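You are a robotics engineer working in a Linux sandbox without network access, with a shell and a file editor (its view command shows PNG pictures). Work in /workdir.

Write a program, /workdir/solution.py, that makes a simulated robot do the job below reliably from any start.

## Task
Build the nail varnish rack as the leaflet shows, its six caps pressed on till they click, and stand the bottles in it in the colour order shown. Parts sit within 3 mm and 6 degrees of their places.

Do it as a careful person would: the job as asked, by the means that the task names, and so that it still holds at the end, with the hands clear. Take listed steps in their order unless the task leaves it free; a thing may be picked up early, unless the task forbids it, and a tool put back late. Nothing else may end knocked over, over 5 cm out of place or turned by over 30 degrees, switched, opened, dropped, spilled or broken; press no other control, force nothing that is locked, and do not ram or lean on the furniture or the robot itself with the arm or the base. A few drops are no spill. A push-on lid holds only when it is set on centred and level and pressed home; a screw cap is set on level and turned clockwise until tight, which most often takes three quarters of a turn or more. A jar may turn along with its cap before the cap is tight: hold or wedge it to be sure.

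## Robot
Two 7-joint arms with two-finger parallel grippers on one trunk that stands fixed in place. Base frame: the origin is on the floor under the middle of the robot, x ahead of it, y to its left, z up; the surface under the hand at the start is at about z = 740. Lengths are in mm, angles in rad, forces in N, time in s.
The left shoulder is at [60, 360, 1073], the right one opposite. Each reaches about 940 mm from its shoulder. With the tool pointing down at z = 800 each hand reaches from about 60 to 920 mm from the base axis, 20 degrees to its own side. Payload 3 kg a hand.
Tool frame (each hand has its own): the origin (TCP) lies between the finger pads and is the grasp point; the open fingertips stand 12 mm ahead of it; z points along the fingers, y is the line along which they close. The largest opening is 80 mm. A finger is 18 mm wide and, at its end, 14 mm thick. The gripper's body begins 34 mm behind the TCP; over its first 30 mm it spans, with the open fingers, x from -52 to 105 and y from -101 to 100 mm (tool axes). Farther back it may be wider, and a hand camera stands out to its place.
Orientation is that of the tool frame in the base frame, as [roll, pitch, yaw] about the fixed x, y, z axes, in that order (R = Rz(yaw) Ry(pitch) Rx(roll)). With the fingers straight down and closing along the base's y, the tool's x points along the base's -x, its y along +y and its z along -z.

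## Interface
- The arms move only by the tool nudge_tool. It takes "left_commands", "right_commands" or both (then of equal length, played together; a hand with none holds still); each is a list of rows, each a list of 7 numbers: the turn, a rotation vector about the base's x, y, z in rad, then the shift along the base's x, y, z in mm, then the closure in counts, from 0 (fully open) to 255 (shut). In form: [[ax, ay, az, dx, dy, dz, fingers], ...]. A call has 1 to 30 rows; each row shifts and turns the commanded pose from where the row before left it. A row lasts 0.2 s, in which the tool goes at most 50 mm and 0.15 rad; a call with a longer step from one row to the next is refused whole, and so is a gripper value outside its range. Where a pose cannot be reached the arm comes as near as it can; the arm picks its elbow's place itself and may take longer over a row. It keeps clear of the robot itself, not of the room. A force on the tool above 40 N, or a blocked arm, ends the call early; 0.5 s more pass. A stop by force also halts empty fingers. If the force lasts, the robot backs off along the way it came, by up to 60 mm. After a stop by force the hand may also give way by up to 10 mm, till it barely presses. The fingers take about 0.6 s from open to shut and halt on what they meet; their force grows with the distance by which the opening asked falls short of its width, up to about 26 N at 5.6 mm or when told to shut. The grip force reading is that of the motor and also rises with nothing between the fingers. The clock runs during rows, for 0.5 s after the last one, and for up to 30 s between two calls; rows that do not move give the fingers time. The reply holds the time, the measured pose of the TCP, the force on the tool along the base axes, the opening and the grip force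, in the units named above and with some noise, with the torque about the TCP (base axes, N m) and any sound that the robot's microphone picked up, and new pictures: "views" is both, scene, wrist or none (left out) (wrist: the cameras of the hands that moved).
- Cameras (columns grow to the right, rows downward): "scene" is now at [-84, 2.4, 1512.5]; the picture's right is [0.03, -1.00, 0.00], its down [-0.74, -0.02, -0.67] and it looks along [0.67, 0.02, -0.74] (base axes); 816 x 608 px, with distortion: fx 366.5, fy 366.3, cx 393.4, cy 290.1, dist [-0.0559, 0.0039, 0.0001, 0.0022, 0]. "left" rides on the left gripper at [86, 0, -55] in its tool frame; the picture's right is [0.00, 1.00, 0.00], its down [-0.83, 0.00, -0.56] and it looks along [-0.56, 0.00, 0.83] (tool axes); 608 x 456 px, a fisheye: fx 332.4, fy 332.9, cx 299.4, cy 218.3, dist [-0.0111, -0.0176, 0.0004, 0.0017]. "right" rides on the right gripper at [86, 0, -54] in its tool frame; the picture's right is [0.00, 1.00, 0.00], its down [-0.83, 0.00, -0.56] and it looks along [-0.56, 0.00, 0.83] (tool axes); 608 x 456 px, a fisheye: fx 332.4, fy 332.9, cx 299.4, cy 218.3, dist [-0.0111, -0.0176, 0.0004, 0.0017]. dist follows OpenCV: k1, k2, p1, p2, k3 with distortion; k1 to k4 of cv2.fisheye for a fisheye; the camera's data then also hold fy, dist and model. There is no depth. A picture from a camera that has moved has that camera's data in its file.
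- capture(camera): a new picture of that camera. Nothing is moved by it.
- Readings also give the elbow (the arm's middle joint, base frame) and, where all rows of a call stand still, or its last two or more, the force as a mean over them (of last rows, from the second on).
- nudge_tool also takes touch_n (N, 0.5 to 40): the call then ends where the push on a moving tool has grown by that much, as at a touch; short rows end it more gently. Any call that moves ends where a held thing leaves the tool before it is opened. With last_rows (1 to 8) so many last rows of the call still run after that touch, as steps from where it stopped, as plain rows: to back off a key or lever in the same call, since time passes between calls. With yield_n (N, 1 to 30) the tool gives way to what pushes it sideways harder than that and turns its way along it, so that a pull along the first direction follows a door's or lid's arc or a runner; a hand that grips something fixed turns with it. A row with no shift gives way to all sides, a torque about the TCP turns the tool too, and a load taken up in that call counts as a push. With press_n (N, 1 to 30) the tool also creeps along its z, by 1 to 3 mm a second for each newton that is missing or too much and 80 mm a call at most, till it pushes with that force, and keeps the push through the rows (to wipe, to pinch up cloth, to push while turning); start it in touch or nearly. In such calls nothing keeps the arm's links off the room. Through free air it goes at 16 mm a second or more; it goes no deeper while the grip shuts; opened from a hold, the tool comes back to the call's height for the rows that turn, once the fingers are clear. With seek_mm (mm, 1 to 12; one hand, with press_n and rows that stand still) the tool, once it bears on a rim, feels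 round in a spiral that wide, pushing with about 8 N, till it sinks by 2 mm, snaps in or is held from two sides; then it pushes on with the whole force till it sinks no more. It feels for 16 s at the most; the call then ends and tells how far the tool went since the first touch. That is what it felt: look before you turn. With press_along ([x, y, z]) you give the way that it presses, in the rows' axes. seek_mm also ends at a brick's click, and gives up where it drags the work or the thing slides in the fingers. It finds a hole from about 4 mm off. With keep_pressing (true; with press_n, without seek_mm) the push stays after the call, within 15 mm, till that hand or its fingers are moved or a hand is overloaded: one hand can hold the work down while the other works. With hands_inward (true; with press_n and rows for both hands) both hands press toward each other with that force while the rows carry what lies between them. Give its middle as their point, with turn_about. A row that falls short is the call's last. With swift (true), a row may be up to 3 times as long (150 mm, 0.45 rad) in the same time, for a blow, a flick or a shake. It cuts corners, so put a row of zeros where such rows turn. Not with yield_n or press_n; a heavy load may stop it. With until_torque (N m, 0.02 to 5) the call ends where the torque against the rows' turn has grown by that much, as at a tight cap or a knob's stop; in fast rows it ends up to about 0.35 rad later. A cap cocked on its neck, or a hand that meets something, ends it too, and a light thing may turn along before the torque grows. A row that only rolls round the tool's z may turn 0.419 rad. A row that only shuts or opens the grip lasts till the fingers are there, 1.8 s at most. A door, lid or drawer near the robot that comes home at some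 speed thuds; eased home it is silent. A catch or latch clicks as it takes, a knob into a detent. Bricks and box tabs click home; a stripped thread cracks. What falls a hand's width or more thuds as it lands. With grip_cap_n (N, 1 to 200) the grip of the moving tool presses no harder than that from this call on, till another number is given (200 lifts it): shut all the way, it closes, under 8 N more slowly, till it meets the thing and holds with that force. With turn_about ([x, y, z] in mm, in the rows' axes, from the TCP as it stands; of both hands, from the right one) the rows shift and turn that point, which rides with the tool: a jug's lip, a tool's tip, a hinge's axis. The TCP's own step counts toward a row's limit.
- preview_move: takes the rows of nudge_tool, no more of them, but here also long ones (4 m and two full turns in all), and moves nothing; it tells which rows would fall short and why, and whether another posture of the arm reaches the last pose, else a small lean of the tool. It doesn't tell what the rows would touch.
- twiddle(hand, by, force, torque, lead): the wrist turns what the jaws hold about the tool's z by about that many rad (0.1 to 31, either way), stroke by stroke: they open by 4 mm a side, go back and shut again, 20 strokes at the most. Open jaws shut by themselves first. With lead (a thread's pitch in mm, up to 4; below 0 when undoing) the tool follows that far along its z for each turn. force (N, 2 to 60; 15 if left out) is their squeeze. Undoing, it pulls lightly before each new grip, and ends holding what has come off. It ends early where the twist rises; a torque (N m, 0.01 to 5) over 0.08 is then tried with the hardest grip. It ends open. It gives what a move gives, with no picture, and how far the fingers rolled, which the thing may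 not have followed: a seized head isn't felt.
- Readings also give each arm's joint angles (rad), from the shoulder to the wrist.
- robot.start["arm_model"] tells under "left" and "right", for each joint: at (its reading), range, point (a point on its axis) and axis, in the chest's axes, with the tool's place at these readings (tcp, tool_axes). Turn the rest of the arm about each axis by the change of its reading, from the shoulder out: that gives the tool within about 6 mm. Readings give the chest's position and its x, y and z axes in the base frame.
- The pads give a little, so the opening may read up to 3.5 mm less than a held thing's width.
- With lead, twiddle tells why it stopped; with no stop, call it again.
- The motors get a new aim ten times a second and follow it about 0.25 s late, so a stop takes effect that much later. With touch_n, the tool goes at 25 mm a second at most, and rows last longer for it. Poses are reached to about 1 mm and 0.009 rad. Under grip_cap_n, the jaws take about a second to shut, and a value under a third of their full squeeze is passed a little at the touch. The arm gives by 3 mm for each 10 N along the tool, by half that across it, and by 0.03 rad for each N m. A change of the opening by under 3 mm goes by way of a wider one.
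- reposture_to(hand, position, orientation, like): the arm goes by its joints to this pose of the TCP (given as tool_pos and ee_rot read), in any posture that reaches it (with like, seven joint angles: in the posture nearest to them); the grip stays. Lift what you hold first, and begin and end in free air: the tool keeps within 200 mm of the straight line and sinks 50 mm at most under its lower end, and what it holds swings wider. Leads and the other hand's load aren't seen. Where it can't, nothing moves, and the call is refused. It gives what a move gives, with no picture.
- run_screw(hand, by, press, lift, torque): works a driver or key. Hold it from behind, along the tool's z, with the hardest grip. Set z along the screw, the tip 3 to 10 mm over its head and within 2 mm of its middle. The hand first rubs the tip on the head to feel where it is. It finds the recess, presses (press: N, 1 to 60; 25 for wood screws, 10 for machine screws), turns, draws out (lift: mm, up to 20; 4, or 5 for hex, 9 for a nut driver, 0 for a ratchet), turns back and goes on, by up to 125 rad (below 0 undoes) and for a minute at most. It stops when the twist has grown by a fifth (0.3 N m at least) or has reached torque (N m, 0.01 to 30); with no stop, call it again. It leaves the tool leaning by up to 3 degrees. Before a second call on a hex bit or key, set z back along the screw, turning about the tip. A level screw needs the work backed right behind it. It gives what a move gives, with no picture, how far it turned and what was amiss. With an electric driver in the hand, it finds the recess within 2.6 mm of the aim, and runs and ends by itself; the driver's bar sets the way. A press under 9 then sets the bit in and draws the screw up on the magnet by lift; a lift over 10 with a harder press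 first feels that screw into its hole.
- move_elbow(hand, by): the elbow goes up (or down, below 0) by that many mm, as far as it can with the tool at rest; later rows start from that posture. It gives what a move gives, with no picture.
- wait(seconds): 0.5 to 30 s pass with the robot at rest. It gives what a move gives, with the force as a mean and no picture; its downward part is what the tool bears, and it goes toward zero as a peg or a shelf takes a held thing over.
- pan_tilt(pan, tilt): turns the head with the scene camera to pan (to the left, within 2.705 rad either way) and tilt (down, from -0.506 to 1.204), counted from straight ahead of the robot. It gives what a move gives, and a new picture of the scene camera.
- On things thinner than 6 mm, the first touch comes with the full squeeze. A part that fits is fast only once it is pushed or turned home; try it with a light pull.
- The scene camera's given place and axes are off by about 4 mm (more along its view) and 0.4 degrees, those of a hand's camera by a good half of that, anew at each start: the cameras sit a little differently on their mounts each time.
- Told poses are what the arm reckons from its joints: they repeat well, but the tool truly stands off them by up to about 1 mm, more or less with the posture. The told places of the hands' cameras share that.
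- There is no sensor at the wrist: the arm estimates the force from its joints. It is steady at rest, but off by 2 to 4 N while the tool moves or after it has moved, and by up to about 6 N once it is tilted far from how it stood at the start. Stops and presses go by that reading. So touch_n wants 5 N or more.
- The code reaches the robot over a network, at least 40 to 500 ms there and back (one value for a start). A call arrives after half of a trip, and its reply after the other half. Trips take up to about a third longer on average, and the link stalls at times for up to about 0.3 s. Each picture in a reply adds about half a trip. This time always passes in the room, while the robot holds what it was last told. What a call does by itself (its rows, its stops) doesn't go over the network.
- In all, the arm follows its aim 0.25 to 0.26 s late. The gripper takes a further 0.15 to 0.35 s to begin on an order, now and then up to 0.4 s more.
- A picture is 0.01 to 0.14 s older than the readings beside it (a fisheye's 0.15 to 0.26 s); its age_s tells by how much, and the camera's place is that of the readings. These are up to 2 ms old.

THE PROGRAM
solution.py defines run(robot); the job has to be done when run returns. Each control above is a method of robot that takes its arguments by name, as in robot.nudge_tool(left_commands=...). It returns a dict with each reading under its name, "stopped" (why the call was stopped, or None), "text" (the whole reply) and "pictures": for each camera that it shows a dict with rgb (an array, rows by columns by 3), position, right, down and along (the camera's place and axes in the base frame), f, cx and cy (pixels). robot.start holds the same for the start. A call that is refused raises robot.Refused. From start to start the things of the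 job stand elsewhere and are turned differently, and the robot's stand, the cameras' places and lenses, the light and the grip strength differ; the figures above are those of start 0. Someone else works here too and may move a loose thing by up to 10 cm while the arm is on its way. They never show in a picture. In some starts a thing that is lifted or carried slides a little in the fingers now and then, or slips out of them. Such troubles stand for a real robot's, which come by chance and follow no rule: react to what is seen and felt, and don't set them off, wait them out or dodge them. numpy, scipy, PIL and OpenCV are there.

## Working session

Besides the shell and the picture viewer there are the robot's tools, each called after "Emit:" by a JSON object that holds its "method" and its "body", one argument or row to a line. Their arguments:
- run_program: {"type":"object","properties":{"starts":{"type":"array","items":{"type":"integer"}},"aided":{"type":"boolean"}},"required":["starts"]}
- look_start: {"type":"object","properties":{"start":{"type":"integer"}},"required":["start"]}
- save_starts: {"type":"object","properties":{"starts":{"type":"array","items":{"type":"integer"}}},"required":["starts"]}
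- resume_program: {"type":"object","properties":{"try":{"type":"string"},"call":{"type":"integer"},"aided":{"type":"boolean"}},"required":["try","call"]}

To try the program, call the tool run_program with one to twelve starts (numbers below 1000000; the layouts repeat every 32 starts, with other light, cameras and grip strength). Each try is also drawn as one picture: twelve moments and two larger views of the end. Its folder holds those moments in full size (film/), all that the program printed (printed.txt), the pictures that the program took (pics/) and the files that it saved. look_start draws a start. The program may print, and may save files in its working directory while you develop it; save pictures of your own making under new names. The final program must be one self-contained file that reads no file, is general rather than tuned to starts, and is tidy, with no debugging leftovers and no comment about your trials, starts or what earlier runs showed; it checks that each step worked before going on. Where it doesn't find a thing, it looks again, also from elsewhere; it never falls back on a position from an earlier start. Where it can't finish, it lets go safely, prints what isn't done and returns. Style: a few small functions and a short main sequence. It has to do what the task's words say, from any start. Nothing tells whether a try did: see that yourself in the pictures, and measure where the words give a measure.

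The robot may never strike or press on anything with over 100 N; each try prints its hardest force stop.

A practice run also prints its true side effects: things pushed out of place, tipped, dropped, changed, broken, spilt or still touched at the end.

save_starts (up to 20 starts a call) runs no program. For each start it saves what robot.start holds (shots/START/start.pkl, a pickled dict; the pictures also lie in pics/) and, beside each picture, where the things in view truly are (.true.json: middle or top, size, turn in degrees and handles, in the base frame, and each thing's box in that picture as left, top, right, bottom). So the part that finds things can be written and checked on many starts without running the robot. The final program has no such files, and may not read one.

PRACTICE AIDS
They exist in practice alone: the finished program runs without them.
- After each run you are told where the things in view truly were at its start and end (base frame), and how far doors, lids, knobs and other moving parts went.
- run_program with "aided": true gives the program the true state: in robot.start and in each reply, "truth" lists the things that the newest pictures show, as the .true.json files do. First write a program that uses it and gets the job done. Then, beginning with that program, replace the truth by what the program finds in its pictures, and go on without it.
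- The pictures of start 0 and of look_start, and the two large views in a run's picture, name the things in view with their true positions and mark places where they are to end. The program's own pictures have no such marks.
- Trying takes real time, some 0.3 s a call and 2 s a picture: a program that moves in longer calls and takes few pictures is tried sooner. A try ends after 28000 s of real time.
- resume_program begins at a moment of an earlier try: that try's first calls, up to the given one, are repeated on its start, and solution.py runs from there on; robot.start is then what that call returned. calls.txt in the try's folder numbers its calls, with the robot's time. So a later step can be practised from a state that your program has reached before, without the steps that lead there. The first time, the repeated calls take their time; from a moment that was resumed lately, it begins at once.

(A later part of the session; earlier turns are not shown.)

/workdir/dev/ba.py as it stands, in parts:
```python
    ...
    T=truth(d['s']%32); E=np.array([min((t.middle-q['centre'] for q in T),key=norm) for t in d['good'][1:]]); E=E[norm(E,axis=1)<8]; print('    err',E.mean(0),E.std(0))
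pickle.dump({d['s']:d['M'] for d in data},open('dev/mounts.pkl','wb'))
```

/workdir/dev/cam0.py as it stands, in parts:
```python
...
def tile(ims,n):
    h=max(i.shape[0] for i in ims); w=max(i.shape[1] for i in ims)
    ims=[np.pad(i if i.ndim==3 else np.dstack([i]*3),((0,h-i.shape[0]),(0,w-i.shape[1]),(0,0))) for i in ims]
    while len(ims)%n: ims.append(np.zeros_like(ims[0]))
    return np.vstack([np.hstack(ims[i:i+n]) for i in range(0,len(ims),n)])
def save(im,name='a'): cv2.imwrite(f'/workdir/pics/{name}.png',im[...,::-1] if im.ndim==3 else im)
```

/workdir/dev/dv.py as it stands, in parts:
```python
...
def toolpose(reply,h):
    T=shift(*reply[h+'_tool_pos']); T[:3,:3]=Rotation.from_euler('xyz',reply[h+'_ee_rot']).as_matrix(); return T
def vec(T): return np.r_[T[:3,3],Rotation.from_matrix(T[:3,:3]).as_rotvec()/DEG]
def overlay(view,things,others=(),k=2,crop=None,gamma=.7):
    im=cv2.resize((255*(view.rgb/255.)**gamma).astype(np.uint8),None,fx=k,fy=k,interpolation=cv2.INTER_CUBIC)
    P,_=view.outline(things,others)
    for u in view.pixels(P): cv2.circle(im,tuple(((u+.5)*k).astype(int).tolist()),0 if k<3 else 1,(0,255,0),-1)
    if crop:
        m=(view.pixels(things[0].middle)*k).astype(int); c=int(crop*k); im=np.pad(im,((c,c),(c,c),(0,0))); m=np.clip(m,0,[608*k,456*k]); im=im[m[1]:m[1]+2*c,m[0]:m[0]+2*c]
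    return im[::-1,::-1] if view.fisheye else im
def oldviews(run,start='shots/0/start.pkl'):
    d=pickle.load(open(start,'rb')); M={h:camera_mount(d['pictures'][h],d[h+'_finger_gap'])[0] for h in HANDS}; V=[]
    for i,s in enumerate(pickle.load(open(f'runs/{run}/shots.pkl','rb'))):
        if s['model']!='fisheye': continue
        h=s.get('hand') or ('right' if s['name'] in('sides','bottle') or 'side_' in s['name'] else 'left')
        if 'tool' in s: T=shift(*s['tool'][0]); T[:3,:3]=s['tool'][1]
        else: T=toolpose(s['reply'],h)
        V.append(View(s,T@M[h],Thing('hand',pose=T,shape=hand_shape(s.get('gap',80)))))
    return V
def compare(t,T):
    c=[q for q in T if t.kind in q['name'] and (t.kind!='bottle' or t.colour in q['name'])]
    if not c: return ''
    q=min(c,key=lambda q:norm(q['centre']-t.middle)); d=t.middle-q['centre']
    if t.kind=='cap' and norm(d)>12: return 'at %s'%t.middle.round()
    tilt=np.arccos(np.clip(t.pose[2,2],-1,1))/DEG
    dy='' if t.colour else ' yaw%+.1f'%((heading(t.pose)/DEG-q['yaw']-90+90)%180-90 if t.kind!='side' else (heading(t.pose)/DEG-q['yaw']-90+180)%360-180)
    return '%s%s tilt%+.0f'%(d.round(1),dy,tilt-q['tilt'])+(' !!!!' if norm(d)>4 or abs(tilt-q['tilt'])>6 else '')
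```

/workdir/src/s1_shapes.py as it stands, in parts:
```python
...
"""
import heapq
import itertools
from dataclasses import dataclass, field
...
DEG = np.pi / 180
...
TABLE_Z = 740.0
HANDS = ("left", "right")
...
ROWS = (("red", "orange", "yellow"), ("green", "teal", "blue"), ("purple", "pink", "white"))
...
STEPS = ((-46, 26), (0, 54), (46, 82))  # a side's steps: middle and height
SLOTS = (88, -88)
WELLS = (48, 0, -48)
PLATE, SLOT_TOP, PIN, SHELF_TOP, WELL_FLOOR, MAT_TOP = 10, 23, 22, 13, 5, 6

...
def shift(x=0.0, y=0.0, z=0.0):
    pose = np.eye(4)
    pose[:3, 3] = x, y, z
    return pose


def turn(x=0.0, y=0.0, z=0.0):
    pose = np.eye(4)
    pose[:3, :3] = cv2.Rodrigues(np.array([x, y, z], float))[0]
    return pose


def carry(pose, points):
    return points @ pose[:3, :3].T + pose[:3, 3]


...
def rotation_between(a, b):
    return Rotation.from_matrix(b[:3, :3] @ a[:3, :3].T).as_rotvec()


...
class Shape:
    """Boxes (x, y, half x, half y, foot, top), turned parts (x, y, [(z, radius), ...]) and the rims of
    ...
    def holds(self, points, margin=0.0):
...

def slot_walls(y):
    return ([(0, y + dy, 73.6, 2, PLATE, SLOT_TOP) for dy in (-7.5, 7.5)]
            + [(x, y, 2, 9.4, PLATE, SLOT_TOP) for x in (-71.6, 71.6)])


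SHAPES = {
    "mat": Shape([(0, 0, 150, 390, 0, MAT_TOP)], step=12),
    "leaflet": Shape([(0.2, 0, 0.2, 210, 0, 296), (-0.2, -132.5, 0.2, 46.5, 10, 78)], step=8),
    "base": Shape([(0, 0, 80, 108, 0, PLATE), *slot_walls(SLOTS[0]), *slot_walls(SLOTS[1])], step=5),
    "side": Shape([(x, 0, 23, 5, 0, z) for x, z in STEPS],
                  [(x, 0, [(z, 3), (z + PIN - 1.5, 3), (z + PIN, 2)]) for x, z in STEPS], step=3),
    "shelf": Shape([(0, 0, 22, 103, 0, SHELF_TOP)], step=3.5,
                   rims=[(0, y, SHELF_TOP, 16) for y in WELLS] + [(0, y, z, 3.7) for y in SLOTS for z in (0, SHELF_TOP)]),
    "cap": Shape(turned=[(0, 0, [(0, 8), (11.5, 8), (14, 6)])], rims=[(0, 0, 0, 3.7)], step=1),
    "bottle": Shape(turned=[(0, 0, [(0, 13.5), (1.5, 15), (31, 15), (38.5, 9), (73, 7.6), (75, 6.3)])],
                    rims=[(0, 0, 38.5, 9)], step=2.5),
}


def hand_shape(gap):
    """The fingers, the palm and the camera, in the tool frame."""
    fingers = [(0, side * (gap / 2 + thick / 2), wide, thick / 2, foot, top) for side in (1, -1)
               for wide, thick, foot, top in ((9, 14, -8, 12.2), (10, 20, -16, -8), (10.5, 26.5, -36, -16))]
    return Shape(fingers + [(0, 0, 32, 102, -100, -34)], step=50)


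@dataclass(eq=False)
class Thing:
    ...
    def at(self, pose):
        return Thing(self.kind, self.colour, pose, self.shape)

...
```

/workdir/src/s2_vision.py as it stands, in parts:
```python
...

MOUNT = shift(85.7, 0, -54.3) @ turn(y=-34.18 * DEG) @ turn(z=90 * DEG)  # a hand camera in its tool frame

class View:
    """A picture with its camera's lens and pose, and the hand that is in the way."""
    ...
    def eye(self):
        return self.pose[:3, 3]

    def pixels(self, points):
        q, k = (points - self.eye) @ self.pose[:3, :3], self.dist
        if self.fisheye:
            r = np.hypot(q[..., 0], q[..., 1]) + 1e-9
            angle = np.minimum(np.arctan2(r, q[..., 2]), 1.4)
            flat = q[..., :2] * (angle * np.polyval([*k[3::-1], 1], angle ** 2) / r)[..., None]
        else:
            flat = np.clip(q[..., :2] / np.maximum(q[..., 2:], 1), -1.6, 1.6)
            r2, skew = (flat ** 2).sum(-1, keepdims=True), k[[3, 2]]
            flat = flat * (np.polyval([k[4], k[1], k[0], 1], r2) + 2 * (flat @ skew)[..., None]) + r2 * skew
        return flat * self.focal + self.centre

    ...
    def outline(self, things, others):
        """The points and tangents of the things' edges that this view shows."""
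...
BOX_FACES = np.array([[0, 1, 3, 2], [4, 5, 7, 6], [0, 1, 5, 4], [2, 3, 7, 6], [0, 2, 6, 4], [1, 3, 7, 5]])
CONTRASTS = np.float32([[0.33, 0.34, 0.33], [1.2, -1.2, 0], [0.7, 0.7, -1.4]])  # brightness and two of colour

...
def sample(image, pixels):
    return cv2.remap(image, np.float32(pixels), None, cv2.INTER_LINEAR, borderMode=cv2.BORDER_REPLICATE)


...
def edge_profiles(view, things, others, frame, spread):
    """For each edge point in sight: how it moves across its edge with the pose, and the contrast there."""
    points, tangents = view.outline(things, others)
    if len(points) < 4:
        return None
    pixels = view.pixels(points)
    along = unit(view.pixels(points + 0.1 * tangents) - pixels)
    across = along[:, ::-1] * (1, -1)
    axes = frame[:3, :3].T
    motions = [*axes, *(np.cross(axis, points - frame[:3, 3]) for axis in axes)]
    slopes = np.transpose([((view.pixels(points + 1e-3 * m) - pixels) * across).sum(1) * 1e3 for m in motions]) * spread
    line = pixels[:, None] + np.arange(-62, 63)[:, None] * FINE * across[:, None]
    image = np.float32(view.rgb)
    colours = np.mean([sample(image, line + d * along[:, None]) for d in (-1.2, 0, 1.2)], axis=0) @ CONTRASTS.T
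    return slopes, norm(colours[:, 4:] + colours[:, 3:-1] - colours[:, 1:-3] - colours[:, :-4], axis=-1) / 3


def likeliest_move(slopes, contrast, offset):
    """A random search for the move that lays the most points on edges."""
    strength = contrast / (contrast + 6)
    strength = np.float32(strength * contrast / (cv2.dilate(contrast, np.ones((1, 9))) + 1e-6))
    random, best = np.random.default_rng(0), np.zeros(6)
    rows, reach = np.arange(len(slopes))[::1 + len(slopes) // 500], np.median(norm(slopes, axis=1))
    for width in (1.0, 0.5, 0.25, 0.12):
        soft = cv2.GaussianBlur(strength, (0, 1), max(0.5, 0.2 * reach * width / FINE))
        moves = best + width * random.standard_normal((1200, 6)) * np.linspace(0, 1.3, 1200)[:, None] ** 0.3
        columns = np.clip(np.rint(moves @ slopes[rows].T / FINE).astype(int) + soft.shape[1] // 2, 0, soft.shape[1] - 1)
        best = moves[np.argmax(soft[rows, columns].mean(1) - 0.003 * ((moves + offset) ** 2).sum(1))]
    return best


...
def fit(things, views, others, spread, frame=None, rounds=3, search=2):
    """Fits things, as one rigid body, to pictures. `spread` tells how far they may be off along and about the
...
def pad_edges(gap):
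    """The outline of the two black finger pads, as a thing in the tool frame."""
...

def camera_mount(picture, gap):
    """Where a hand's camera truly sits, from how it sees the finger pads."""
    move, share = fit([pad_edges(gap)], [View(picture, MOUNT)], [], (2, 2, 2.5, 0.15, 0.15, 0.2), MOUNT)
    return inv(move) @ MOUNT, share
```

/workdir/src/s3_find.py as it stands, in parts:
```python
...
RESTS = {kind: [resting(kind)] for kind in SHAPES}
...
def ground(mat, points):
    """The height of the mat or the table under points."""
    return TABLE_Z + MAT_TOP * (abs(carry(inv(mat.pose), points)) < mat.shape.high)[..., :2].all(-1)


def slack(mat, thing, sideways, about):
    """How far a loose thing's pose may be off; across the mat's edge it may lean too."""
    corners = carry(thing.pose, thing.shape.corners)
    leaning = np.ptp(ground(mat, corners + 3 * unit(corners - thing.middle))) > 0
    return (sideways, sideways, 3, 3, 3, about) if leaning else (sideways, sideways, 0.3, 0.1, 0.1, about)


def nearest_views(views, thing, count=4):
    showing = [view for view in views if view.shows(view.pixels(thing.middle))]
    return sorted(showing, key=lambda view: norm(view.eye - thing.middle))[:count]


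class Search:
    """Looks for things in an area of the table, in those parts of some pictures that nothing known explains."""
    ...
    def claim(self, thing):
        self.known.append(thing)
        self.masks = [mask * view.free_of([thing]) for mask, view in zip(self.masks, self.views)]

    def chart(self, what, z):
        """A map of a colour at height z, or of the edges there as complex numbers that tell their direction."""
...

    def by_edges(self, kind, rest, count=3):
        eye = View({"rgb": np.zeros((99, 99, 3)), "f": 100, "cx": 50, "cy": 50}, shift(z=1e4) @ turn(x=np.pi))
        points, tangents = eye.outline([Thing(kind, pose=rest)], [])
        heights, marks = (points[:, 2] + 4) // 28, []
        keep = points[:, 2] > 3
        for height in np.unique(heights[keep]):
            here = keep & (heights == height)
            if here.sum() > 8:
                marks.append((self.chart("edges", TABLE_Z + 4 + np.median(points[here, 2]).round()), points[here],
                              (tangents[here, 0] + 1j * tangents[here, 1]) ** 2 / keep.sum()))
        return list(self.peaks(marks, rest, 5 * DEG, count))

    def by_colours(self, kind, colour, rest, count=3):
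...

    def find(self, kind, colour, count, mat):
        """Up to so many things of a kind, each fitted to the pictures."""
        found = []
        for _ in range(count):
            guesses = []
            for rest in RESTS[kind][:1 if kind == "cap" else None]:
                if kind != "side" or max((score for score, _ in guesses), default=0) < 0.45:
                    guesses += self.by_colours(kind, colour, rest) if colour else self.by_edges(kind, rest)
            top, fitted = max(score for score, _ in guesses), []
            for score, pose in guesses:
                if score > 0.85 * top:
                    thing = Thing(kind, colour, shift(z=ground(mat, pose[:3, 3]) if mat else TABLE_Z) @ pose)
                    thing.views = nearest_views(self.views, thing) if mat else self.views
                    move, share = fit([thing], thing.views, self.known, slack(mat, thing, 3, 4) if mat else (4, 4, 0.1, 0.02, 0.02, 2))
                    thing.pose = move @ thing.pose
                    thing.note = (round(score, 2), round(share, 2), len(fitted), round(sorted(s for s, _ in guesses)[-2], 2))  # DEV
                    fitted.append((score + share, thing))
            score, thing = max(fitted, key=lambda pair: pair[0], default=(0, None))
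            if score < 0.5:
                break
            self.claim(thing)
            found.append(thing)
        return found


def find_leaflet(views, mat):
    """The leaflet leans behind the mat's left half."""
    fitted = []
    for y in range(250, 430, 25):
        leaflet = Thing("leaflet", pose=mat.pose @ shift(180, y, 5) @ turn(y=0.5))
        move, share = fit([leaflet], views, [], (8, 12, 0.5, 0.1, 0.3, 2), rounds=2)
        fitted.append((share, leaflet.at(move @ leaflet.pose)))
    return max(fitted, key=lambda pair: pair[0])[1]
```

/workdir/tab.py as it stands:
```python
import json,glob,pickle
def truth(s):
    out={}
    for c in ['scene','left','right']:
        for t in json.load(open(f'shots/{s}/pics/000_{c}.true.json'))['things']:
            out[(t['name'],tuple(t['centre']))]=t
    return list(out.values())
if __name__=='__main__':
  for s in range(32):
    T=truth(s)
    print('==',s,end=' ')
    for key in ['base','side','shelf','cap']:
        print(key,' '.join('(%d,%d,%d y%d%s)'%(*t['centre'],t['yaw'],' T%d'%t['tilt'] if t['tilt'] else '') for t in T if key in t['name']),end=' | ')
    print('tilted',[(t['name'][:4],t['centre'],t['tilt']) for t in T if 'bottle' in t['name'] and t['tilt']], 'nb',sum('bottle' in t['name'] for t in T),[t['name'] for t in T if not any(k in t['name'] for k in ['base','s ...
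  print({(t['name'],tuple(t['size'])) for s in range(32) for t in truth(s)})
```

```bash
cd /workdir && grep -h TRUE runs/007_start0/printed.txt | cut -c1-200 | head; ls runs/007_start0 runs/007_start0/film runs/006_start0/film | head -50; cat > t.py <<'E'
exec(open('dev/dv.py').read())
ims=[]
H=Shape([(0,0,32,101,-100,-34),(26.5,0,78.5,25,-64,-34)],step=3)
for s,h in ((55,'right'),(45,'left'),(45,'right')):
    S=pickle.load(open(f'runs/008_start{s}/shots.pkl','rb'))[-1]; v=View(S)
    ims.append(overlay(v,[Thing('h',pose=toolpose(S['reply'],h),shape=H)],k=3,crop=90)); 
    u=v.pixels(toolpose(S['reply'],h)[:3,3]+(0,0,60)).astype(int); im=overlay(v,[Thing('h',pose=toolpose(S['reply'],h),shape=H)],k=3); im=np.pad(im,((270,270),(270,270),(0,0))); ims[-1]=im[u[1]*3:u[1]*3+540,u[0]*3:u[0]*3+540]
save(tile(ims,3))
E
python3 t.py
```

```text
   TRUE [([688.0, 163.0, 808.0], -90.0, 0), ([688.0, -124.0, 798.0], -90.0, 0)]
   TRUE [([688.0, 164.0, 808.0], -90.0, 0), ([688.0, -124.0, 798.0], -90.0, 0)]
   TRUE [([688.0, 164.0, 808.0], -90.0, 0), ([688.0, -124.0, 798.0], -90.0, 0)]
   TRUE [([688.0, 164.0, 808.0], -90.0, 0), ([688.0, -124.0, 798.0], -90.0, 0)]
   TRUE [([516.0, 330.0, 752.0], 58.0, 5), ([540.0, 101.0, 752.0], -86.0, 0), ([642.0, 75.0, 814.0], -90.0, 0)]
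   TRUE [([516.0, 330.0, 752.0], 58.0, 5), ([540.0, 101.0, 752.0], -86.0, 0), ([642.0, 76.0, 787.0], -90.0, 1)]
   TRUE [([516.0, 330.0, 752.0], 58.0, 5), ([540.0, 101.0, 752.0], -86.0, 0), ([642.0, 76.0, 783.0], -90.0, 4)]
   TRUE [([516.0, 330.0, 752.0], 58.0, 5), ([690.0, 76.0, 842.0], -90.0, 2), ([642.0, 76.0, 783.0], -90.0, 4)]
   TRUE [([516.0, 330.0, 752.0], 58.0, 5), ([690.0, 76.0, 814.0], -90.0, 21), ([642.0, 75.0, 782.0], -90.0, 4)]
   TRUE [([516.0, 330.0, 752.0], 58.0, 5), ([690.0, 76.0, 810.0], -90.0, 22), ([642.0, 76.0, 782.0], -90.0, 4)]
runs/006_start0/film:
00_0s.png
01_14s.png
02_19s.png
03_33s.png
04_44s.png
05_56s.png
06_62s.png
07_76s.png
08_89s.png
09_100s.png
10_107s.png
11_114s.png

runs/007_start0:
calls.txt
film
film.png
pics
printed.txt
shots.pkl
solution.py

runs/007_start0/film:
00_0s.png
01_12s.png
02_29s.png
03_40s.png
04_52s.png
05_65s.png
06_82s.png
07_94s.png
08_106s.png
09_119s.png
10_140s.png
11_154s.png
```

View /workdir/pics/a.png

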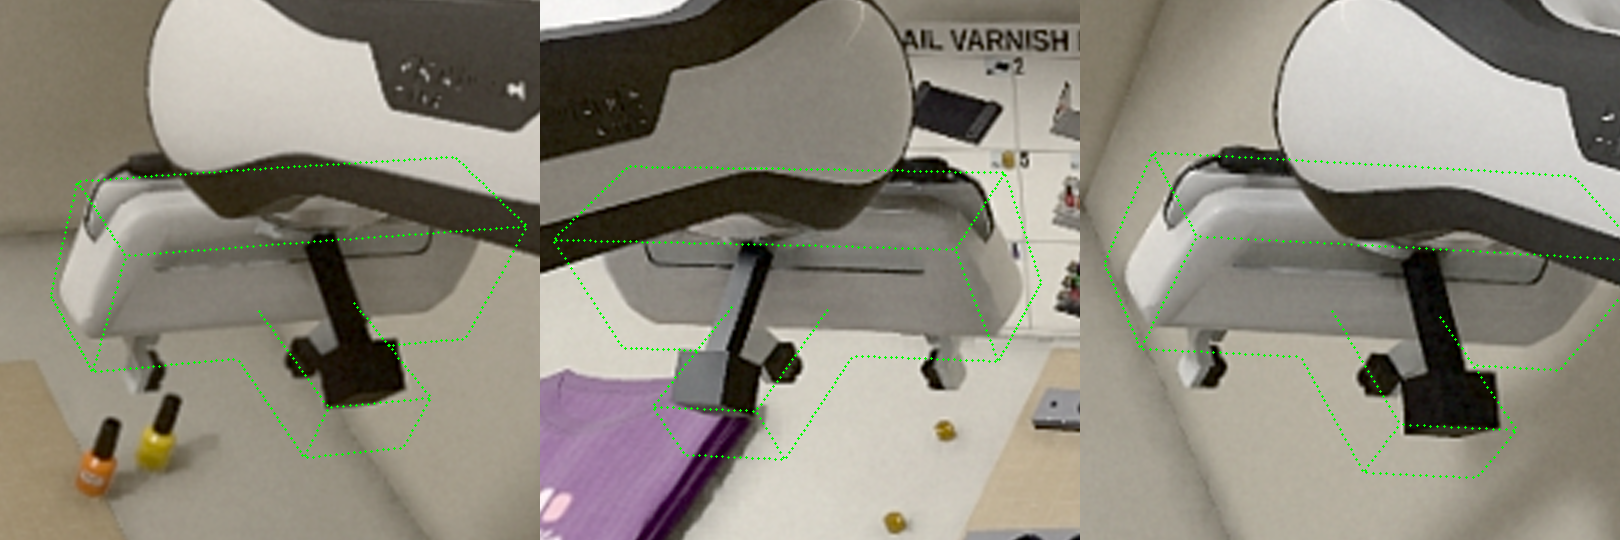

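```bash
cd /workdir && sed -n '/^def run/,$p' runs/007_start0/solution.py | cut -c1-220 | tail -22; grep -v TRUE runs/007_start0/printed.txt | cut -c1-230 | tail -22; python3 -c "
import pickle
d=pickle.load(open('shots/0/start.pkl','rb'));print(d.keys());m=d['arm_model']
for h in m:
    if h in('left','right'): print(h,[j['range'] for j in m[h]['joints']])"
```

```text
    for (x,y,z,yaw),(tx,tz),off in [((720,335,746,-90),(642,782),(0,0)),((540,101,746,-86),(688,810),(2,1))]:
        R=Rz(rad(yaw))@DOWN
        b.go(h,[x,y,930],R,g=G(60)); b.go(h,[x,y,z+14],step=30); b.fingers(h,255); b.say(h,'grip')
        b.by(h,[0,0,150],step=30); b.by(h,[0,0,0]); b.say(h,'lifted')
        b.go(h,[tx+off[0],75+off[1],910],Rz(rad(-90))@DOWN); b.go(h,[tx+off[0],75+off[1],tz+14+22+4],step=20); b.shot(h,'shelf_over'); b.tr('shelf')
        b.by(h,[0,0,-29],step=3,touch_n=8); b.say(h,'down'); b.tr('shelf')
        if b.pose(h)[0][2]>tz+17:
            b.rows(h,[[0,0,0,0,0,0,255]]*2,press_n=10,seek_mm=4); b.say(h,'seek'); b.tr('shelf')
        b.fingers(h,G(54)); b.by(h,[0,0,120],step=30); b.tr('shelf')
    b.go(h,[600,75,960],DOWN); b.shot(h,'rack')
    b.go(h,[715,574,900],DOWN,g=G(32)); b.go(h,[715,574,754],step=30); b.shot(h,'cap_at'); b.fingers(h,255); b.say(h,'grip')
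    b.by(h,[0,0,150]); b.go(h,[642,163,904]); b.go(h,[642,163,804+14+4],step=25); b.shot(h,'cap_over'); b.tr('cap')
    b.by(h,[0,0,-15],step=2,touch_n=6); b.say(h,'down'); b.tr('cap')
    for i in range(7):
        b.by(h,[0,0,-2]); b.say(h,'push'); b.tr('cap')
        if b.last[h+'_contact_force'][2]>28: break
    b.fingers(h,G(28)); b.by(h,[0,0,40]); b.shot(h,'cap_on'); b.tr('cap'); b.by(h,[0,0,100])
    b.go(h,[400,230,900],DOWN,g=G(16))
    for t in [0,35,50,65,-25,-45]:
        b.go(h,[380,200,860],Rz(rad(-90))@Ry(rad(-t))@DOWN); b.go(h,[380,200,{0:765,-45:825}.get(t,790)])
        b.by(h,[0,0,-70],step=4,touch_n=7); b.say(h,'tilt %d'%t); b.go(h,[380,200,860])
    print('real',time.time()-t0, ' '*3000)
grip t 41.8 [719.8, 335.3, 760.1] [-3.142, -0.002, 1.571] F [1.7, 0.0, 0.9] T [0.49, 0.06, -0.1] gap 43.8 26.0 []
lifted t 44.7 [719.5, 335.5, 909.9] [-3.142, -0.002, 1.571] F [-0.7, 0.4, -2.0] T [0.17, -0.23, -0.01] gap 43.8 26.0 []
down t 52.1 [642.0, 75.6, 794.6] [3.141, -0.011, 1.564] F [1.4, -0.2, 4.1] T [0.15, 0.09, 0.14] gap 43.8 26.3 []
grip t 60.9 [540.0, 102.1, 760.3] [-3.14, 0.0, 1.637] F [-0.5, 0.6, 1.9] T [-0.16, 0.01, -0.11] gap 43.8 26.1 []
lifted t 63.7 [539.8, 101.6, 910.2] [-3.14, 0.0, 1.637] F [-0.8, -0.4, 0.0] T [0.0, 0.04, 0.04] gap 43.8 25.5 []
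down t 70.2 [690.2, 76.5, 821.7] [3.14, -0.012, 1.573] F [0.1, -0.1, 2.8] T [0.23, -0.12, -0.03] gap 43.8 26.0 []
grip t 84.2 [714.8, 574.4, 754.1] [-3.141, 0.0, 3.14] F [1.0, -0.9, 0.8] T [0.14, 0.23, -0.04] gap 14.8 26.1 []
down t 93.4 [642.4, 163.4, 810.7] [-3.141, 0.0, 3.14] F [-1.6, -1.3, 0.9] T [0.26, -0.01, 0.13] gap 14.8 25.8 ['stopped in row 8 (left hand): touch']
push t 94.4 [642.5, 163.3, 810.6] [-3.141, 0.0, 3.14] F [-2.4, -1.0, 4.2] T [0.25, 0.01, 0.14] gap 14.8 25.6 []
push t 95.5 [642.6, 163.2, 810.4] [-3.141, 0.002, 3.14] F [-4.1, -0.5, 8.0] T [0.25, 0.04, 0.16] gap 14.8 26.0 []
push t 96.5 [642.1, 163.1, 809.6] [-3.141, 0.002, 3.138] F [-5.9, -1.2, 11.3] T [0.22, 0.11, 0.19] gap 14.8 25.5 ['heard: snap']
push t 97.6 [642.2, 163.0, 809.5] [3.141, 0.004, 3.138] F [-5.7, -1.2, 14.7] T [0.24, 0.1, 0.2] gap 14.8 26.1 []
push t 98.6 [642.6, 163.1, 808.5] [-3.14, 0.009, 3.141] F [-6.2, -1.1, 18.0] T [0.28, -0.06, 0.25] gap 15.0 25.9 []
push t 99.6 [642.9, 163.1, 807.8] [3.142, 0.005, 3.14] F [-8.1, -0.1, 20.6] T [0.34, 0.06, 0.25] gap 15.0 26.0 []
push t 100.7 [643.0, 163.1, 807.7] [3.142, 0.005, 3.14] F [-7.1, 0.1, 23.0] T [0.34, 0.09, 0.24] gap 15.0 25.2 []
tilt 0 t 115.2 [380.4, 200.0, 752.3] [3.138, -0.004, 1.569] F [1.0, -0.9, 1.0] T [0.27, 0.14, 0.06] gap 15.8 0.1 ['stopped in row 5 (left hand): touch']
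tilt 35 t 123.5 [379.1, 200.0, 755.2] [-3.138, 0.615, 1.572] F [0.0, 0.2, 2.0] T [0.31, 0.0, 0.18] gap 15.8 0.0 ['stops so far: 1, the hardest at 40 N', 'stopped in row 11 (left hand): the force on the tool passed its limit at 40 
tilt 50 t 129.0 [380.2, 200.1, 781.0] [3.141, 0.867, 1.571] F [0.2, -0.6, 0.7] T [0.15, -0.09, 0.09] gap 16.0 0.1 ['stops so far: 2, the hardest at 40 N', 'stopped in row 4 (left hand): the force on the tool passed its limit at 40
tilt 65 t 134.1 [380.4, 200.1, 809.0] [-3.133, 1.129, 1.574] F [-2.1, -1.2, 2.4] T [0.09, 0.03, 0.08] gap 16.0 0.1 ['stops so far: 3, the hardest at 41 N', 'stopped in row 2 (left hand): touch']
tilt -25 t 142.8 [379.9, 199.9, 754.9] [-3.136, -0.429, 1.573] F [-0.3, -0.8, 2.0] T [0.16, 0.04, 0.07] gap 16.0 0.0 ['stops so far: 4, the hardest at 41 N', 'stopped in row 11 (left hand): the force on the tool passed its limit a
tilt -45 t 151.6 [380.4, 199.7, 755.0] [-3.142, -0.785, 1.573] F [0.9, 0.0, 1.0] T [0.1, 0.1, 0.05] gap 16.0 0.1 ['stops so far: 4, the hardest at 41 N', 'stopped in row 18 (left hand): touch']
real 128.68427300453186                                                                                                                                                                                                               
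dict_keys(['stopped', 'text', 'time', 'left_tool_pos', 'left_ee_rot', 'left_contact_force', 'left_wrist_torque', 'left_finger_gap', 'left_grasp_force', 'left_joint angles', 'left_elbow', 'right_tool_pos', 'right_ee_rot', 'right_contact_force', 'right_wrist_torque', 'right_finger_gap', 'right_grasp_force', 'right_joint angles', 'right_elbow', 'chest position', 'chest axes', 'head pan, tilt', 'pictures', 'arm_model'])Traceback (most recent call last):
  File "<string>", line 5, in <module>
    if h in('left','right'): print(h,[j['range'] for j in m[h]['joints']])
                                                          ~~~~^^^^^^^^^^
KeyError: 'joints'
```

```bash
cd /workdir && df -h . | tail -1; ls runs/007_start0/pics | head -8; head -5 runs/007_start0/calls.txt | cut -c1-200; python3 - <<'E'
s=open('src/s1_shapes.py').read()
s=s.replace("PLATE, SLOT_TOP, PIN, SHELF_TOP, WELL_FLOOR, MAT_TOP = 10, 23, 22, 13, 5, 6","PLATE, SLOT_TOP, PIN, SHELF_TOP, WELL_FLOOR, MAT_TOP = 10, 22, 22, 13, 4, 6")
old=s[s.index('def slot_walls'):s.index('@dataclass')]
s=s.replace(old,'''def slot_walls(y):
    return [(0, y + dy, 73, 1.6, 5, SLOT_TOP) for dy in (-7.5, 7.5)] + [(x, y, 1.5, 9.05, 5, SLOT_TOP) for x in (-71.5, 71.5)]


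SHAPES = {
    "mat": Shape([(0, 0, 150, 389.5, 0, MAT_TOP)], step=12),
    "leaflet": Shape([(0.2, 0, 0.2, 210, 0, 296), (-0.2, -132.5, 0.2, 46.5, 10, 78)], step=8),
    "base": Shape([(0, 0, 80, 108, 0, PLATE - 1), *slot_walls(SLOTS[0]), *slot_walls(SLOTS[1])], step=5),
    "side": Shape([(x, 0, 23, 4.9, 0, z) for x, z in STEPS],
                  [(x, 0, [(z, 3), (z + PIN - 1.5, 3), (z + PIN, 2)]) for x, z in STEPS], step=3),
    "shelf": Shape([(0, 0, 22, 103, 0, SHELF_TOP)], step=3.5,
                   rims=[(0, y, SHELF_TOP, 16.1) for y in WELLS] + [(0, y, SHELF_TOP, 3.75) for y in SLOTS]),
    "cap": Shape(turned=[(0, 0, [(0, 8), (11.6, 8), (14, 6)])], rims=[(0, 0, 0, 3.75)], step=1),
    "bottle": Shape(turned=[(0, 0, [(0, 13.7), (1.5, 14.9), (32.5, 14.9), (39, 9.6), (73.5, 8.5), (75.6, 7.5)])],
                    rims=[(0, 0, 39, 9.6)], step=2.5),
}


@functools.cache
def hand_shape(gap):
    """The fingers and the palm, in the tool frame."""
    fingers = [(0, side * (gap / 2 + thick / 2), wide, thick / 2, foot, top) for side in (1, -1)
               for wide, thick, foot, top in ((9, 14, -8, 12.2), (10, 20, -16, -8), (10.5, 26.5, -34, -16))]
    return Shape(fingers + [(0, 0, 24, 102, -50, -34), (0, 0, 31, 102, -100, -50)], step=50)


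''')
s=s.replace("import heapq\n","import functools\n")
s=s.replace('''def carry(pose, points):''','''DOWN = turn(y=np.pi)  # the tool with its fingers down and its camera toward the robot


def carry(pose, points):''')
open('src/s1_shapes.py','w').write(s)

s=open('src/s2_vision.py').read()
s=s.replace("MOUNT = shift(85.7, 0, -54.3) @ turn(y=-34.18 * DEG) @ turn(z=90 * DEG)","MOUNT = shift(86, 0, -54.3) @ turn(y=-34.35 * DEG) @ turn(z=90 * DEG)")
old=s[s.index("    image = np.float32(view.rgb)\n"):s.index("def likeliest_move")]
s=s.replace(old,'''    image = cv2.LUT(view.rgb, LIGHT)
    light = np.mean([sample(image, line + d * along[:, None]) for d in (-1.5, 0, 1.5)], axis=0)
    colours, level = light @ CONTRASTS.T, cv2.dilate(light.max(-1), np.ones((1, 17)))[:, 2:-2] + 0.005
    return slopes, 50 * norm(colours[:, 4:] + colours[:, 3:-1] - colours[:, 1:-3] - colours[:, :-4], axis=-1) / level ** 0.55


''')
s=s.replace("CONTRASTS = ","LIGHT = np.float32(np.linspace(0, 1, 256) ** 2.2)  # blurred edges keep their place only in linear light\nCONTRASTS = ")
old=s[s.index("def camera_mount"):]
s=s.replace(old,'''def mount_by_pads(view, guesses, spread):
    """Where a hand's camera truly sits, from how it sees the open fingers' pads."""
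    fitted = []
    for guess in guesses:
        move, share = fit([pad_edges(80)], [seen.moved(guess, None) for seen in view], [], (*[spread] * 3, 0.01, 0.01, 0.01), guess)
        fitted.append((share, inv(move) @ guess))
    return max(fitted, key=lambda pair: pair[0])[1]
''').replace("def mount_by_pads(view,","def mount_by_pads(views,").replace("[seen.moved(guess, None) for seen in view]","[view.moved(guess, None) for view in views]")
s=s.replace('''    def pixels(self, points):''','''    def moved(self, pose, hand):
        view = copy.copy(self)
        view.pose, view.hand = pose, hand
        return view

    def pixels(self, points):''')
s+='''

def mount_by_table(views, mount, things):
    """Corrects the camera's direction too, from how it sees things that lie on the table."""
    turns, weights = [], []
    for view in views:
        move, share = fit(things, [view], [], (3, 3, 3, 0.3, 0.3, 0.3), view.pose, search=0)
        turns.append(rotation_between(np.eye(4), move) @ view.pose[:3, :3])
        weights.append((share * len(view.outline(things, [])[0])) ** 2 + 1)
    return mount_by_pads(views, [mount @ turn(*-np.average(turns, axis=0, weights=weights))], 0.7)
'''
open('src/s2_vision.py','w').write(s)
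s=open('src/s1_shapes.py').read().replace("import functools\n","import copy\nimport functools\n"); open('src/s1_shapes.py','w').write(s)

s=open('src/s3_find.py').read()
old=s[s.index("    def find("):s.index("def find_leaflet")]
s=s.replace(old,'''    def guesses(self, kind, colour, count):
        if kind == "bottle":
            scored = [guess for rest in RESTS[kind] for guess in self.by_colours(kind, colour, rest, count)]
            yield from sorted(scored, key=lambda guess: -guess[0])
        elif kind == "cap":
            yield from self.by_colours(kind, colour, RESTS[kind][0], count)
        else:
            for rest in RESTS[kind]:
                yield from self.by_edges(kind, rest, 3 * count)

    def taken(self, thing):
        return any(other.shape.holds(carry(inv(other.pose), thing.middle), 5) for other in self.known)

    def find(self, kind, colour, count, mat):
        """Up to so many things of a kind, each fitted to the pictures."""
        found, doubtful = [], []
        for score, pose in self.guesses(kind, colour, count + 6):
            thing = Thing(kind, colour, shift(z=ground(mat, pose[:3, 3])) @ pose)
            if score < 0.2 or self.taken(thing):
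                continue
            thing.views = nearest_views(self.views, thing)
            share = refit([thing], thing.views, self.known, slack(mat, thing, 3, 4))
            thing.note = (round(score, 2), round(share, 2), len(doubtful))  # DEV
            if share > 0.45 and share + score > 0.95 and not self.taken(thing):
                found.append(self.claim(thing))
            elif share > 0.25 and share + score > 0.7:
                doubtful.append((share + score, thing))
            if len(found) == count:
                break
        for _, thing in sorted(doubtful, key=lambda pair: -pair[0]):
            if len(found) < count and not self.taken(thing):
                found.append(self.claim(thing))
        return found


def find_mat(views):
    (_, pose), = Search(views, [], (350, -750), (1050, 750)).by_edges("mat", np.eye(4), 1)
    mat = Thing("mat", pose=shift(z=TABLE_Z) @ pose @ turn(z=np.pi * (pose[0, 0] < 0)))
    return mat if refit([mat], views, [], (4, 4, 0.02, 0.002, 0.002, 2)) > 0.25 else None


''')
s=s.replace('''for mask, view in zip(self.masks, self.views)]
''','''for mask, view in zip(self.masks, self.views)]
        return thing
''').replace("rest, count=3)","rest, count)")
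s=s.replace('''        move, share = fit([leaflet], views, [], (8, 12, 0.5, 0.1, 0.3, 2), rounds=2)
        fitted.append((share, leaflet.at(move @ leaflet.pose)))''','''        fitted.append((refit([leaflet], views, [], (8, 12, 0.5, 0.1, 0.3, 2)), leaflet))''')
s=s.replace('''def nearest_views''','''def refit(things, views, others, spread, **options):
    """Moves things to where the pictures show them, and gives the share of their edges that was found."""
    move, share = fit(things, views, [other for other in others if other not in things], spread, **options)
    for thing in things:
        thing.pose = move @ thing.pose
    return share


def nearest_views''')
open('src/s3_find.py','w').write(s)
s=open('dev/dv.py').read()
old=s[s.index("def oldviews"):s.index("def compare")]
s=s.replace(old,'''def oldviews(run):
    V={h:[] for h in HANDS}
    for s in pickle.load(open(f'runs/{run}/shots.pkl','rb')):
        if s['model']!='fisheye': continue
        h=s['hand']; T=toolpose(s['reply'],h); V[h].append(View(s,T@MOUNT,Thing('hand',pose=T,shape=hand_shape(80))))
    return V
''')
open('dev/dv.py','w').write(s)
E
cat > t.py <<'E'
exec(open('dev/dv.py').read())
BA={**pickle.load(open('dev/mounts.pkl','rb')),**pickle.load(open('dev/mounts_lin.pkl','rb'))}
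for s in map(int,sys.argv[1:]):
    VV=oldviews(f'008_start{s}'); T=truth(s%32); t0=time.time(); M={}
    for h in HANDS:
        M[h]=mount_by_pads(VV[h],[MOUNT@shift(0,y,z) for y in (-2.5,0,2.5) for z in (-4,0,4)],2)
        for v in VV[h]: v.pose=v.hand.pose@M[h]
    V=VV['left']+VV['right']; t1=time.time()-t0
    mat=find_mat(V); m=mat.pose[:3,3]
    S=Search(V,[],m[:2]-(400,640),m[:2]+(350,600)); A=S.find('base','',1,mat)+S.find('shelf','',3,mat)
    for h in HANDS:
        M1=mount_by_table(VV[h],M[h],A+[mat]); print(s,h[0],vec(inv(BA[s][h])@M[h]),vec(inv(BA[s][h])@M1))
        for v in VV[h]: v.pose=v.hand.pose@M1
    lf=find_leaflet(V[:2]+V[4:5],mat); t2=time.time()-t0
    S=Search(V,[lf],m[:2]-(400,640),m[:2]+(350,600)); A=[]
    for kind,colour,n in [('base','',1),('shelf','',3),('side','',2)]+[('bottle',c,1) for r in ROWS for c in r]+[('cap','gold',7),('bottle','white',1)]:
        for t in S.find(kind,colour,n,mat):
            A.append(t); c=compare(t,T)
            if '!!' in c or colour=='white' or kind=='side': print('  ',t,np.array(t.note),c)
    print('   caps',' '.join('%.2f/%.2f'%t.note[:2] for t in A if t.kind=='cap'),len(A),round(t1),round(t2),round(time.time()-t0))
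E
(python3 t.py 33 38 40 42 > /tmp/a.txt 2>&1 &) ; python3 t.py 45 50 55 57 > /tmp/b.txt 2>&1; sleep 8; cat /tmp/a.txt /tmp/b.txt
```

```text
/dev/vda        252G  1.8G   80G   3% /
000_left.json
000_left.png
000_right.json
000_right.png
000_scene.json
000_scene.png
010_left.json
010_left.png
1 2.7 s nudge_tool
2 5.5 s nudge_tool
3 7.0 s nudge_tool
4 8.4 s nudge_tool
5 10.0 s nudge_tool
33 l [-0.35 -0.15  0.59 -0.33  0.17  0.02] [-0.32  0.19  0.44 -0.11  0.2   0.12]
33 r [ 0.15 -0.04  0.15 -0.05 -0.06  0.08] [-0.05 -0.29  0.25 -0.2   0.06  0.13]
   side [0.42 0.57 0.  ] [ 1.1 -0.2 -0. ] yaw-0.1 tilt+0
   side [0.42 0.61 0.  ] [ 1.3 -0.2 -0.2] yaw-0.2 tilt+0
   white bottle [0.53 0.57 0.  ] [ 0.9 -0.8  0.1] tilt+0
   caps 0.90/0.52 0.87/0.60 0.85/0.62 0.82/0.49 0.80/0.68 0.78/0.63 0.60/0.35 22 2 10 34
38 l [-0.28 -0.31  0.72 -0.04  0.09 -0.24] [-0.23 -0.48  0.79 -0.14  0.1  -0.16]
38 r [ 0.33 -0.57  0.28 -0.35 -0.13  0.17] [-0.09 -0.23  0.14 -0.14 -0.01 -0.09]
   side [0.47 0.54 0.  ] [ 0.7  0.2 -1.1] yaw-0.1 tilt+0
   side [0.44 0.64 0.  ] [ 0.3  0.2 -0.6] yaw+0.1 tilt+0
   white bottle [0.44 0.68 0.  ] [ 1.  -0.1 -0.6] tilt+0
   gold cap [0.88 0.53 0.  ] [ 2.3  2.  -3.2] tilt-22 !!!!
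   caps 0.89/0.63 0.88/0.69 0.88/0.60 0.88/0.53 0.83/0.67 0.82/0.61 0.79/0.35 22 2 10 34
40 l [ 0.75  0.43  0.25  0.27 -0.23  0.24] [ 0.31  0.19  0.34  0.12 -0.07  0.06]
40 r [-0.02 -0.02 -0.01 -0.03  0.03  0.08] [ 0.44  0.28 -0.13  0.16 -0.28 -0.13]
   base [0.55 0.52 0.  ] [-8.5  0.1 -2.8] yaw+0.3 tilt+1 !!!!
   side [0.44 0.62 0.  ] [-0.2 -0.8 -0.3] yaw+0.1 tilt+0
   side [0.43 0.58 0.  ] [ 0.2 -0.8 -0.9] yaw-0.2 tilt+0
   white bottle [0.59 0.57 0.  ] [0.1 0.1 0.1] tilt+0
   white bottle [0.46 0.31 1.  ] [ 79.  907.2 -23.1] tilt+90 !!!!
   caps 0.90/0.60 0.87/0.76 0.84/0.54 0.82/0.47 0.77/0.66 0.70/0.65 0.60/0.25 23 2 9 34
42 l [ 0.32  0.04  0.1  -0.01 -0.19 -0.07] [ 0.18 -0.    0.13 -0.04 -0.1  -0.04]
42 r [-0.05  0.29 -0.23  0.2   0.12  0.3 ] [ 0.47  0.06 -0.11  0.05 -0.2   0.12]
   side [0.42 0.63 0.  ] [ 0.9 -0.3 -0.4] yaw-0.1 tilt+0
   side [0.41 0.56 0.  ] [ 0.8 -0.2 -0. ] yaw+0.0 tilt+0
   white bottle [0.45 0.65 0.  ] [ 0.7 -1.2 -0.2] tilt+0
   gold cap [0.72 0.61 0.  ] [ 1.  -2.  -0.5] tilt-79 !!!!
   caps 0.90/0.63 0.87/0.67 0.83/0.58 0.80/0.77 0.75/0.73 0.72/0.61 0.55/0.39 22 3 11 34
45 l [ 0.85  0.42  1.32  0.05  0.01 -0.09] [ 0.81  0.17  1.43 -0.11  0.04 -0.07]
45 r [ 0.44 -0.18  0.06 -0.17 -0.16  0.22] [ 0.24 -0.19  0.08 -0.19 -0.16 -0.04]
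   side [0.43 0.56 0.  ] [ 0.4 -1.  -0.1] yaw-0.0 tilt+0
   side [0.39 0.65 0.  ] [-0.3 -0.8  0.4] yaw+0.2 tilt+0
   white bottle [0.61 0.61 0.  ] [ 0.2 -1.7 -0.5] tilt-0
   caps 0.88/0.65 0.84/0.76 0.81/0.68 0.71/0.67 0.71/0.83 0.60/0.69 21 2 9 31
50 l [ 0.3   0.75  0.2   0.36 -0.09 -0.11] [ 0.24  0.14  0.43 -0.01 -0.06 -0.09]
50 r [-0.04  0.03 -0.18  0.03  0.04  0.14] [-0.29  0.18 -0.27  0.15  0.06 -0.14]
   side [0.43 0.58 0.  ] [ 0.2  0.6 -0. ] yaw+0.1 tilt+0
   side [0.43 0.57 0.  ] [ 0.4  0.5 -0.4] yaw-0.1 tilt+0
   white bottle [0.47 0.68 0.  ] [ 1.3  0.  -0.8] tilt+0
   white bottle [0.46 0.3  1.  ] [-141.8  226.4  -23. ] tilt+90 !!!!
   caps 0.89/0.72 0.78/0.75 0.78/0.83 0.78/0.60 0.76/0.87 0.76/0.86 22 2 9 34
55 l [ 0.25 -0.14  1.22 -0.19  0.13 -0.14] [0.4  0.16 1.08 0.04 0.15 0.1 ]
55 r [ 0.53  0.37  0.08  0.19 -0.31 -0.08] [ 0.02 -0.07  0.24 -0.07  0.03  0.14]
   side [0.46 0.56 0.  ] [-0.  -0.1  0. ] yaw-0.2 tilt+0
   side [0.44 0.58 0.  ] [-0.2  0.1  0.1] yaw-0.1 tilt+0
   white bottle [0.63 0.64 0.  ] [-0.6 -0.2 -0.6] tilt+0
   white bottle [0.5  0.31 0.  ] [282.4 476.5 -23. ] tilt+86 !!!!
   caps 0.91/0.45 0.87/0.64 0.86/0.53 0.75/0.45 0.73/0.75 0.65/0.64 0.63/0.39 23 1 8 30
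57 l [-0.45  0.56 -0.19  0.35  0.2  -0.11] [-0.85  0.24 -0.05  0.16  0.43 -0.06]
57 r [ 0.01  0.58 -0.15  0.31 -0.02 -0.02] [ 0.11  0.38 -0.09  0.2  -0.09 -0.09]
   base [0.48 0.49 1.  ] [ 3.1  0.9 -3.5] yaw-0.0 tilt-0 !!!!
   side [0.42 0.55 0.  ] [-0.1 -1.1 -0.5] yaw-0.1 tilt+0
   side [0.41 0.7  0.  ] [-0.3 -1.1 -0.1] yaw-0.0 tilt+0
   white bottle [0.47 0.72 0.  ] [-0.2 -0.7 -0.2] tilt+0
   caps 0.88/0.48 0.87/0.68 0.83/0.67 0.83/0.58 0.78/0.64 0.76/0.60 0.46/0.28 22 2 12 36
```

```bash
cd /workdir && python3 - <<'E'
s=open('src/s2_vision.py').read()
s=s[:s.index("def mount_by_pads")]+'''def camera_mount(views):
    """Where a hand's camera truly sits, from how it sees the pads of the open fingers."""
    fitted = []
    for y, z in itertools.product((-2.5, 0, 2.5), (-4, 0, 4)):
        guess = MOUNT @ shift(0, y, z)
        move, share = fit([pad_edges(80)], [view.moved(guess) for view in views], [], (2, 2, 2, 0.01, 0.01, 0.05), guess)
        fitted.append((share, inv(move) @ guess))
    return max(fitted, key=lambda pair: pair[0])[1]
'''
s=s.replace('''    def moved(self, pose, hand):
        view = copy.copy(self)
        view.pose, view.hand = pose, hand''','''    def moved(self, pose):
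        view = copy.copy(self)
        view.pose, view.hand = pose, None''')
open('src/s2_vision.py','w').write(s)
s=open('dev/dv.py').read()
s=s.replace("    return V\n","""    for h in HANDS:
        M=camera_mount(V[h])
        for v in V[h]: v.pose=v.hand.pose@M
    return V['left']+V['right']
""")
open('dev/dv.py','w').write(s)
E
cat > t.py <<'E'
exec(open('dev/dv.py').read())
ims=[]
for s in (40,57):
    V=oldviews(f'008_start{s}'); T=truth(s%32); mat=find_mat(V); m=mat.pose[:3,3]
    S=Search(V,[],m[:2]-(400,640),m[:2]+(350,600)); b,=S.find('base','',1,mat); print(compare(b,T),b.note)
    ims+=[overlay(v,[b],k=1.5,crop=150,gamma=.5) for v in b.views[:3]]
    for i in range(3): print(refit([b],b.views,[],slack(mat,b,3,3)),compare(b,T))
save(tile(ims,3))
E
python3 t.py
```

```text
[-7.9  0.7 -0.3] yaw+0.2 tilt+1 !!!! (np.float64(0.57), np.float64(0.48), 0)Traceback (most recent call last):
  File "/workdir/t.py", line 6, in <module>
    ims+=[overlay(v,[b],k=1.5,crop=150,gamma=.5) for v in b.views[:3]]
          ~~~~~~~^^^^^^^^^^^^^^^^^^^^^^^^^^^^^^^
  File "<string>", line 16, in overlay
TypeError: slice indices must be integers or None or have an __index__ method
```

View /workdir/pics/a.png

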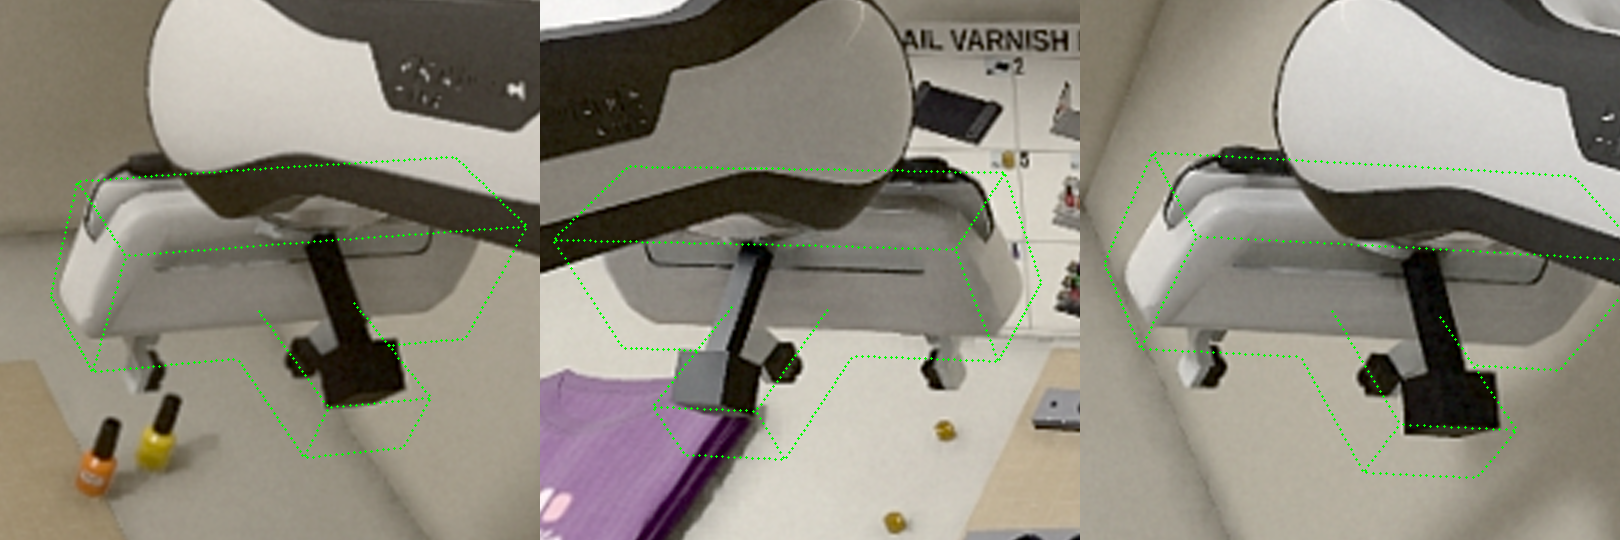

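```bash
cd /workdir && sed -i 's/m=np.clip(m,0,\[608\*k,456\*k\])/m=np.clip(m,0,[608*k,456*k]).astype(int)/' dev/dv.py && python3 t.py
```

```text
[-7.9  0.7 -0.3] yaw+0.2 tilt+1 !!!! (np.float64(0.57), np.float64(0.48), 0)
0.48464942885414974 [-7.8  0.7 -0.3] yaw+0.2 tilt+1 !!!!
0.48472633653288094 [-7.8  0.7 -0.3] yaw+0.2 tilt+1 !!!!
0.4849685869485528 [-7.7  0.7 -0.3] yaw+0.2 tilt+1 !!!!
[ 1.2  0.1 -2.3] yaw+0.2 tilt+0 (np.float64(0.48), np.float64(0.53), 1)
0.5350442063088071 [ 1.1 -0.3 -1.9] yaw+0.2 tilt+0
0.5352540880335277 [ 1.1 -0.3 -1.9] yaw+0.2 tilt+0
0.5352255898646336 [ 1.1 -0.3 -1.9] yaw+0.2 tilt+0
```

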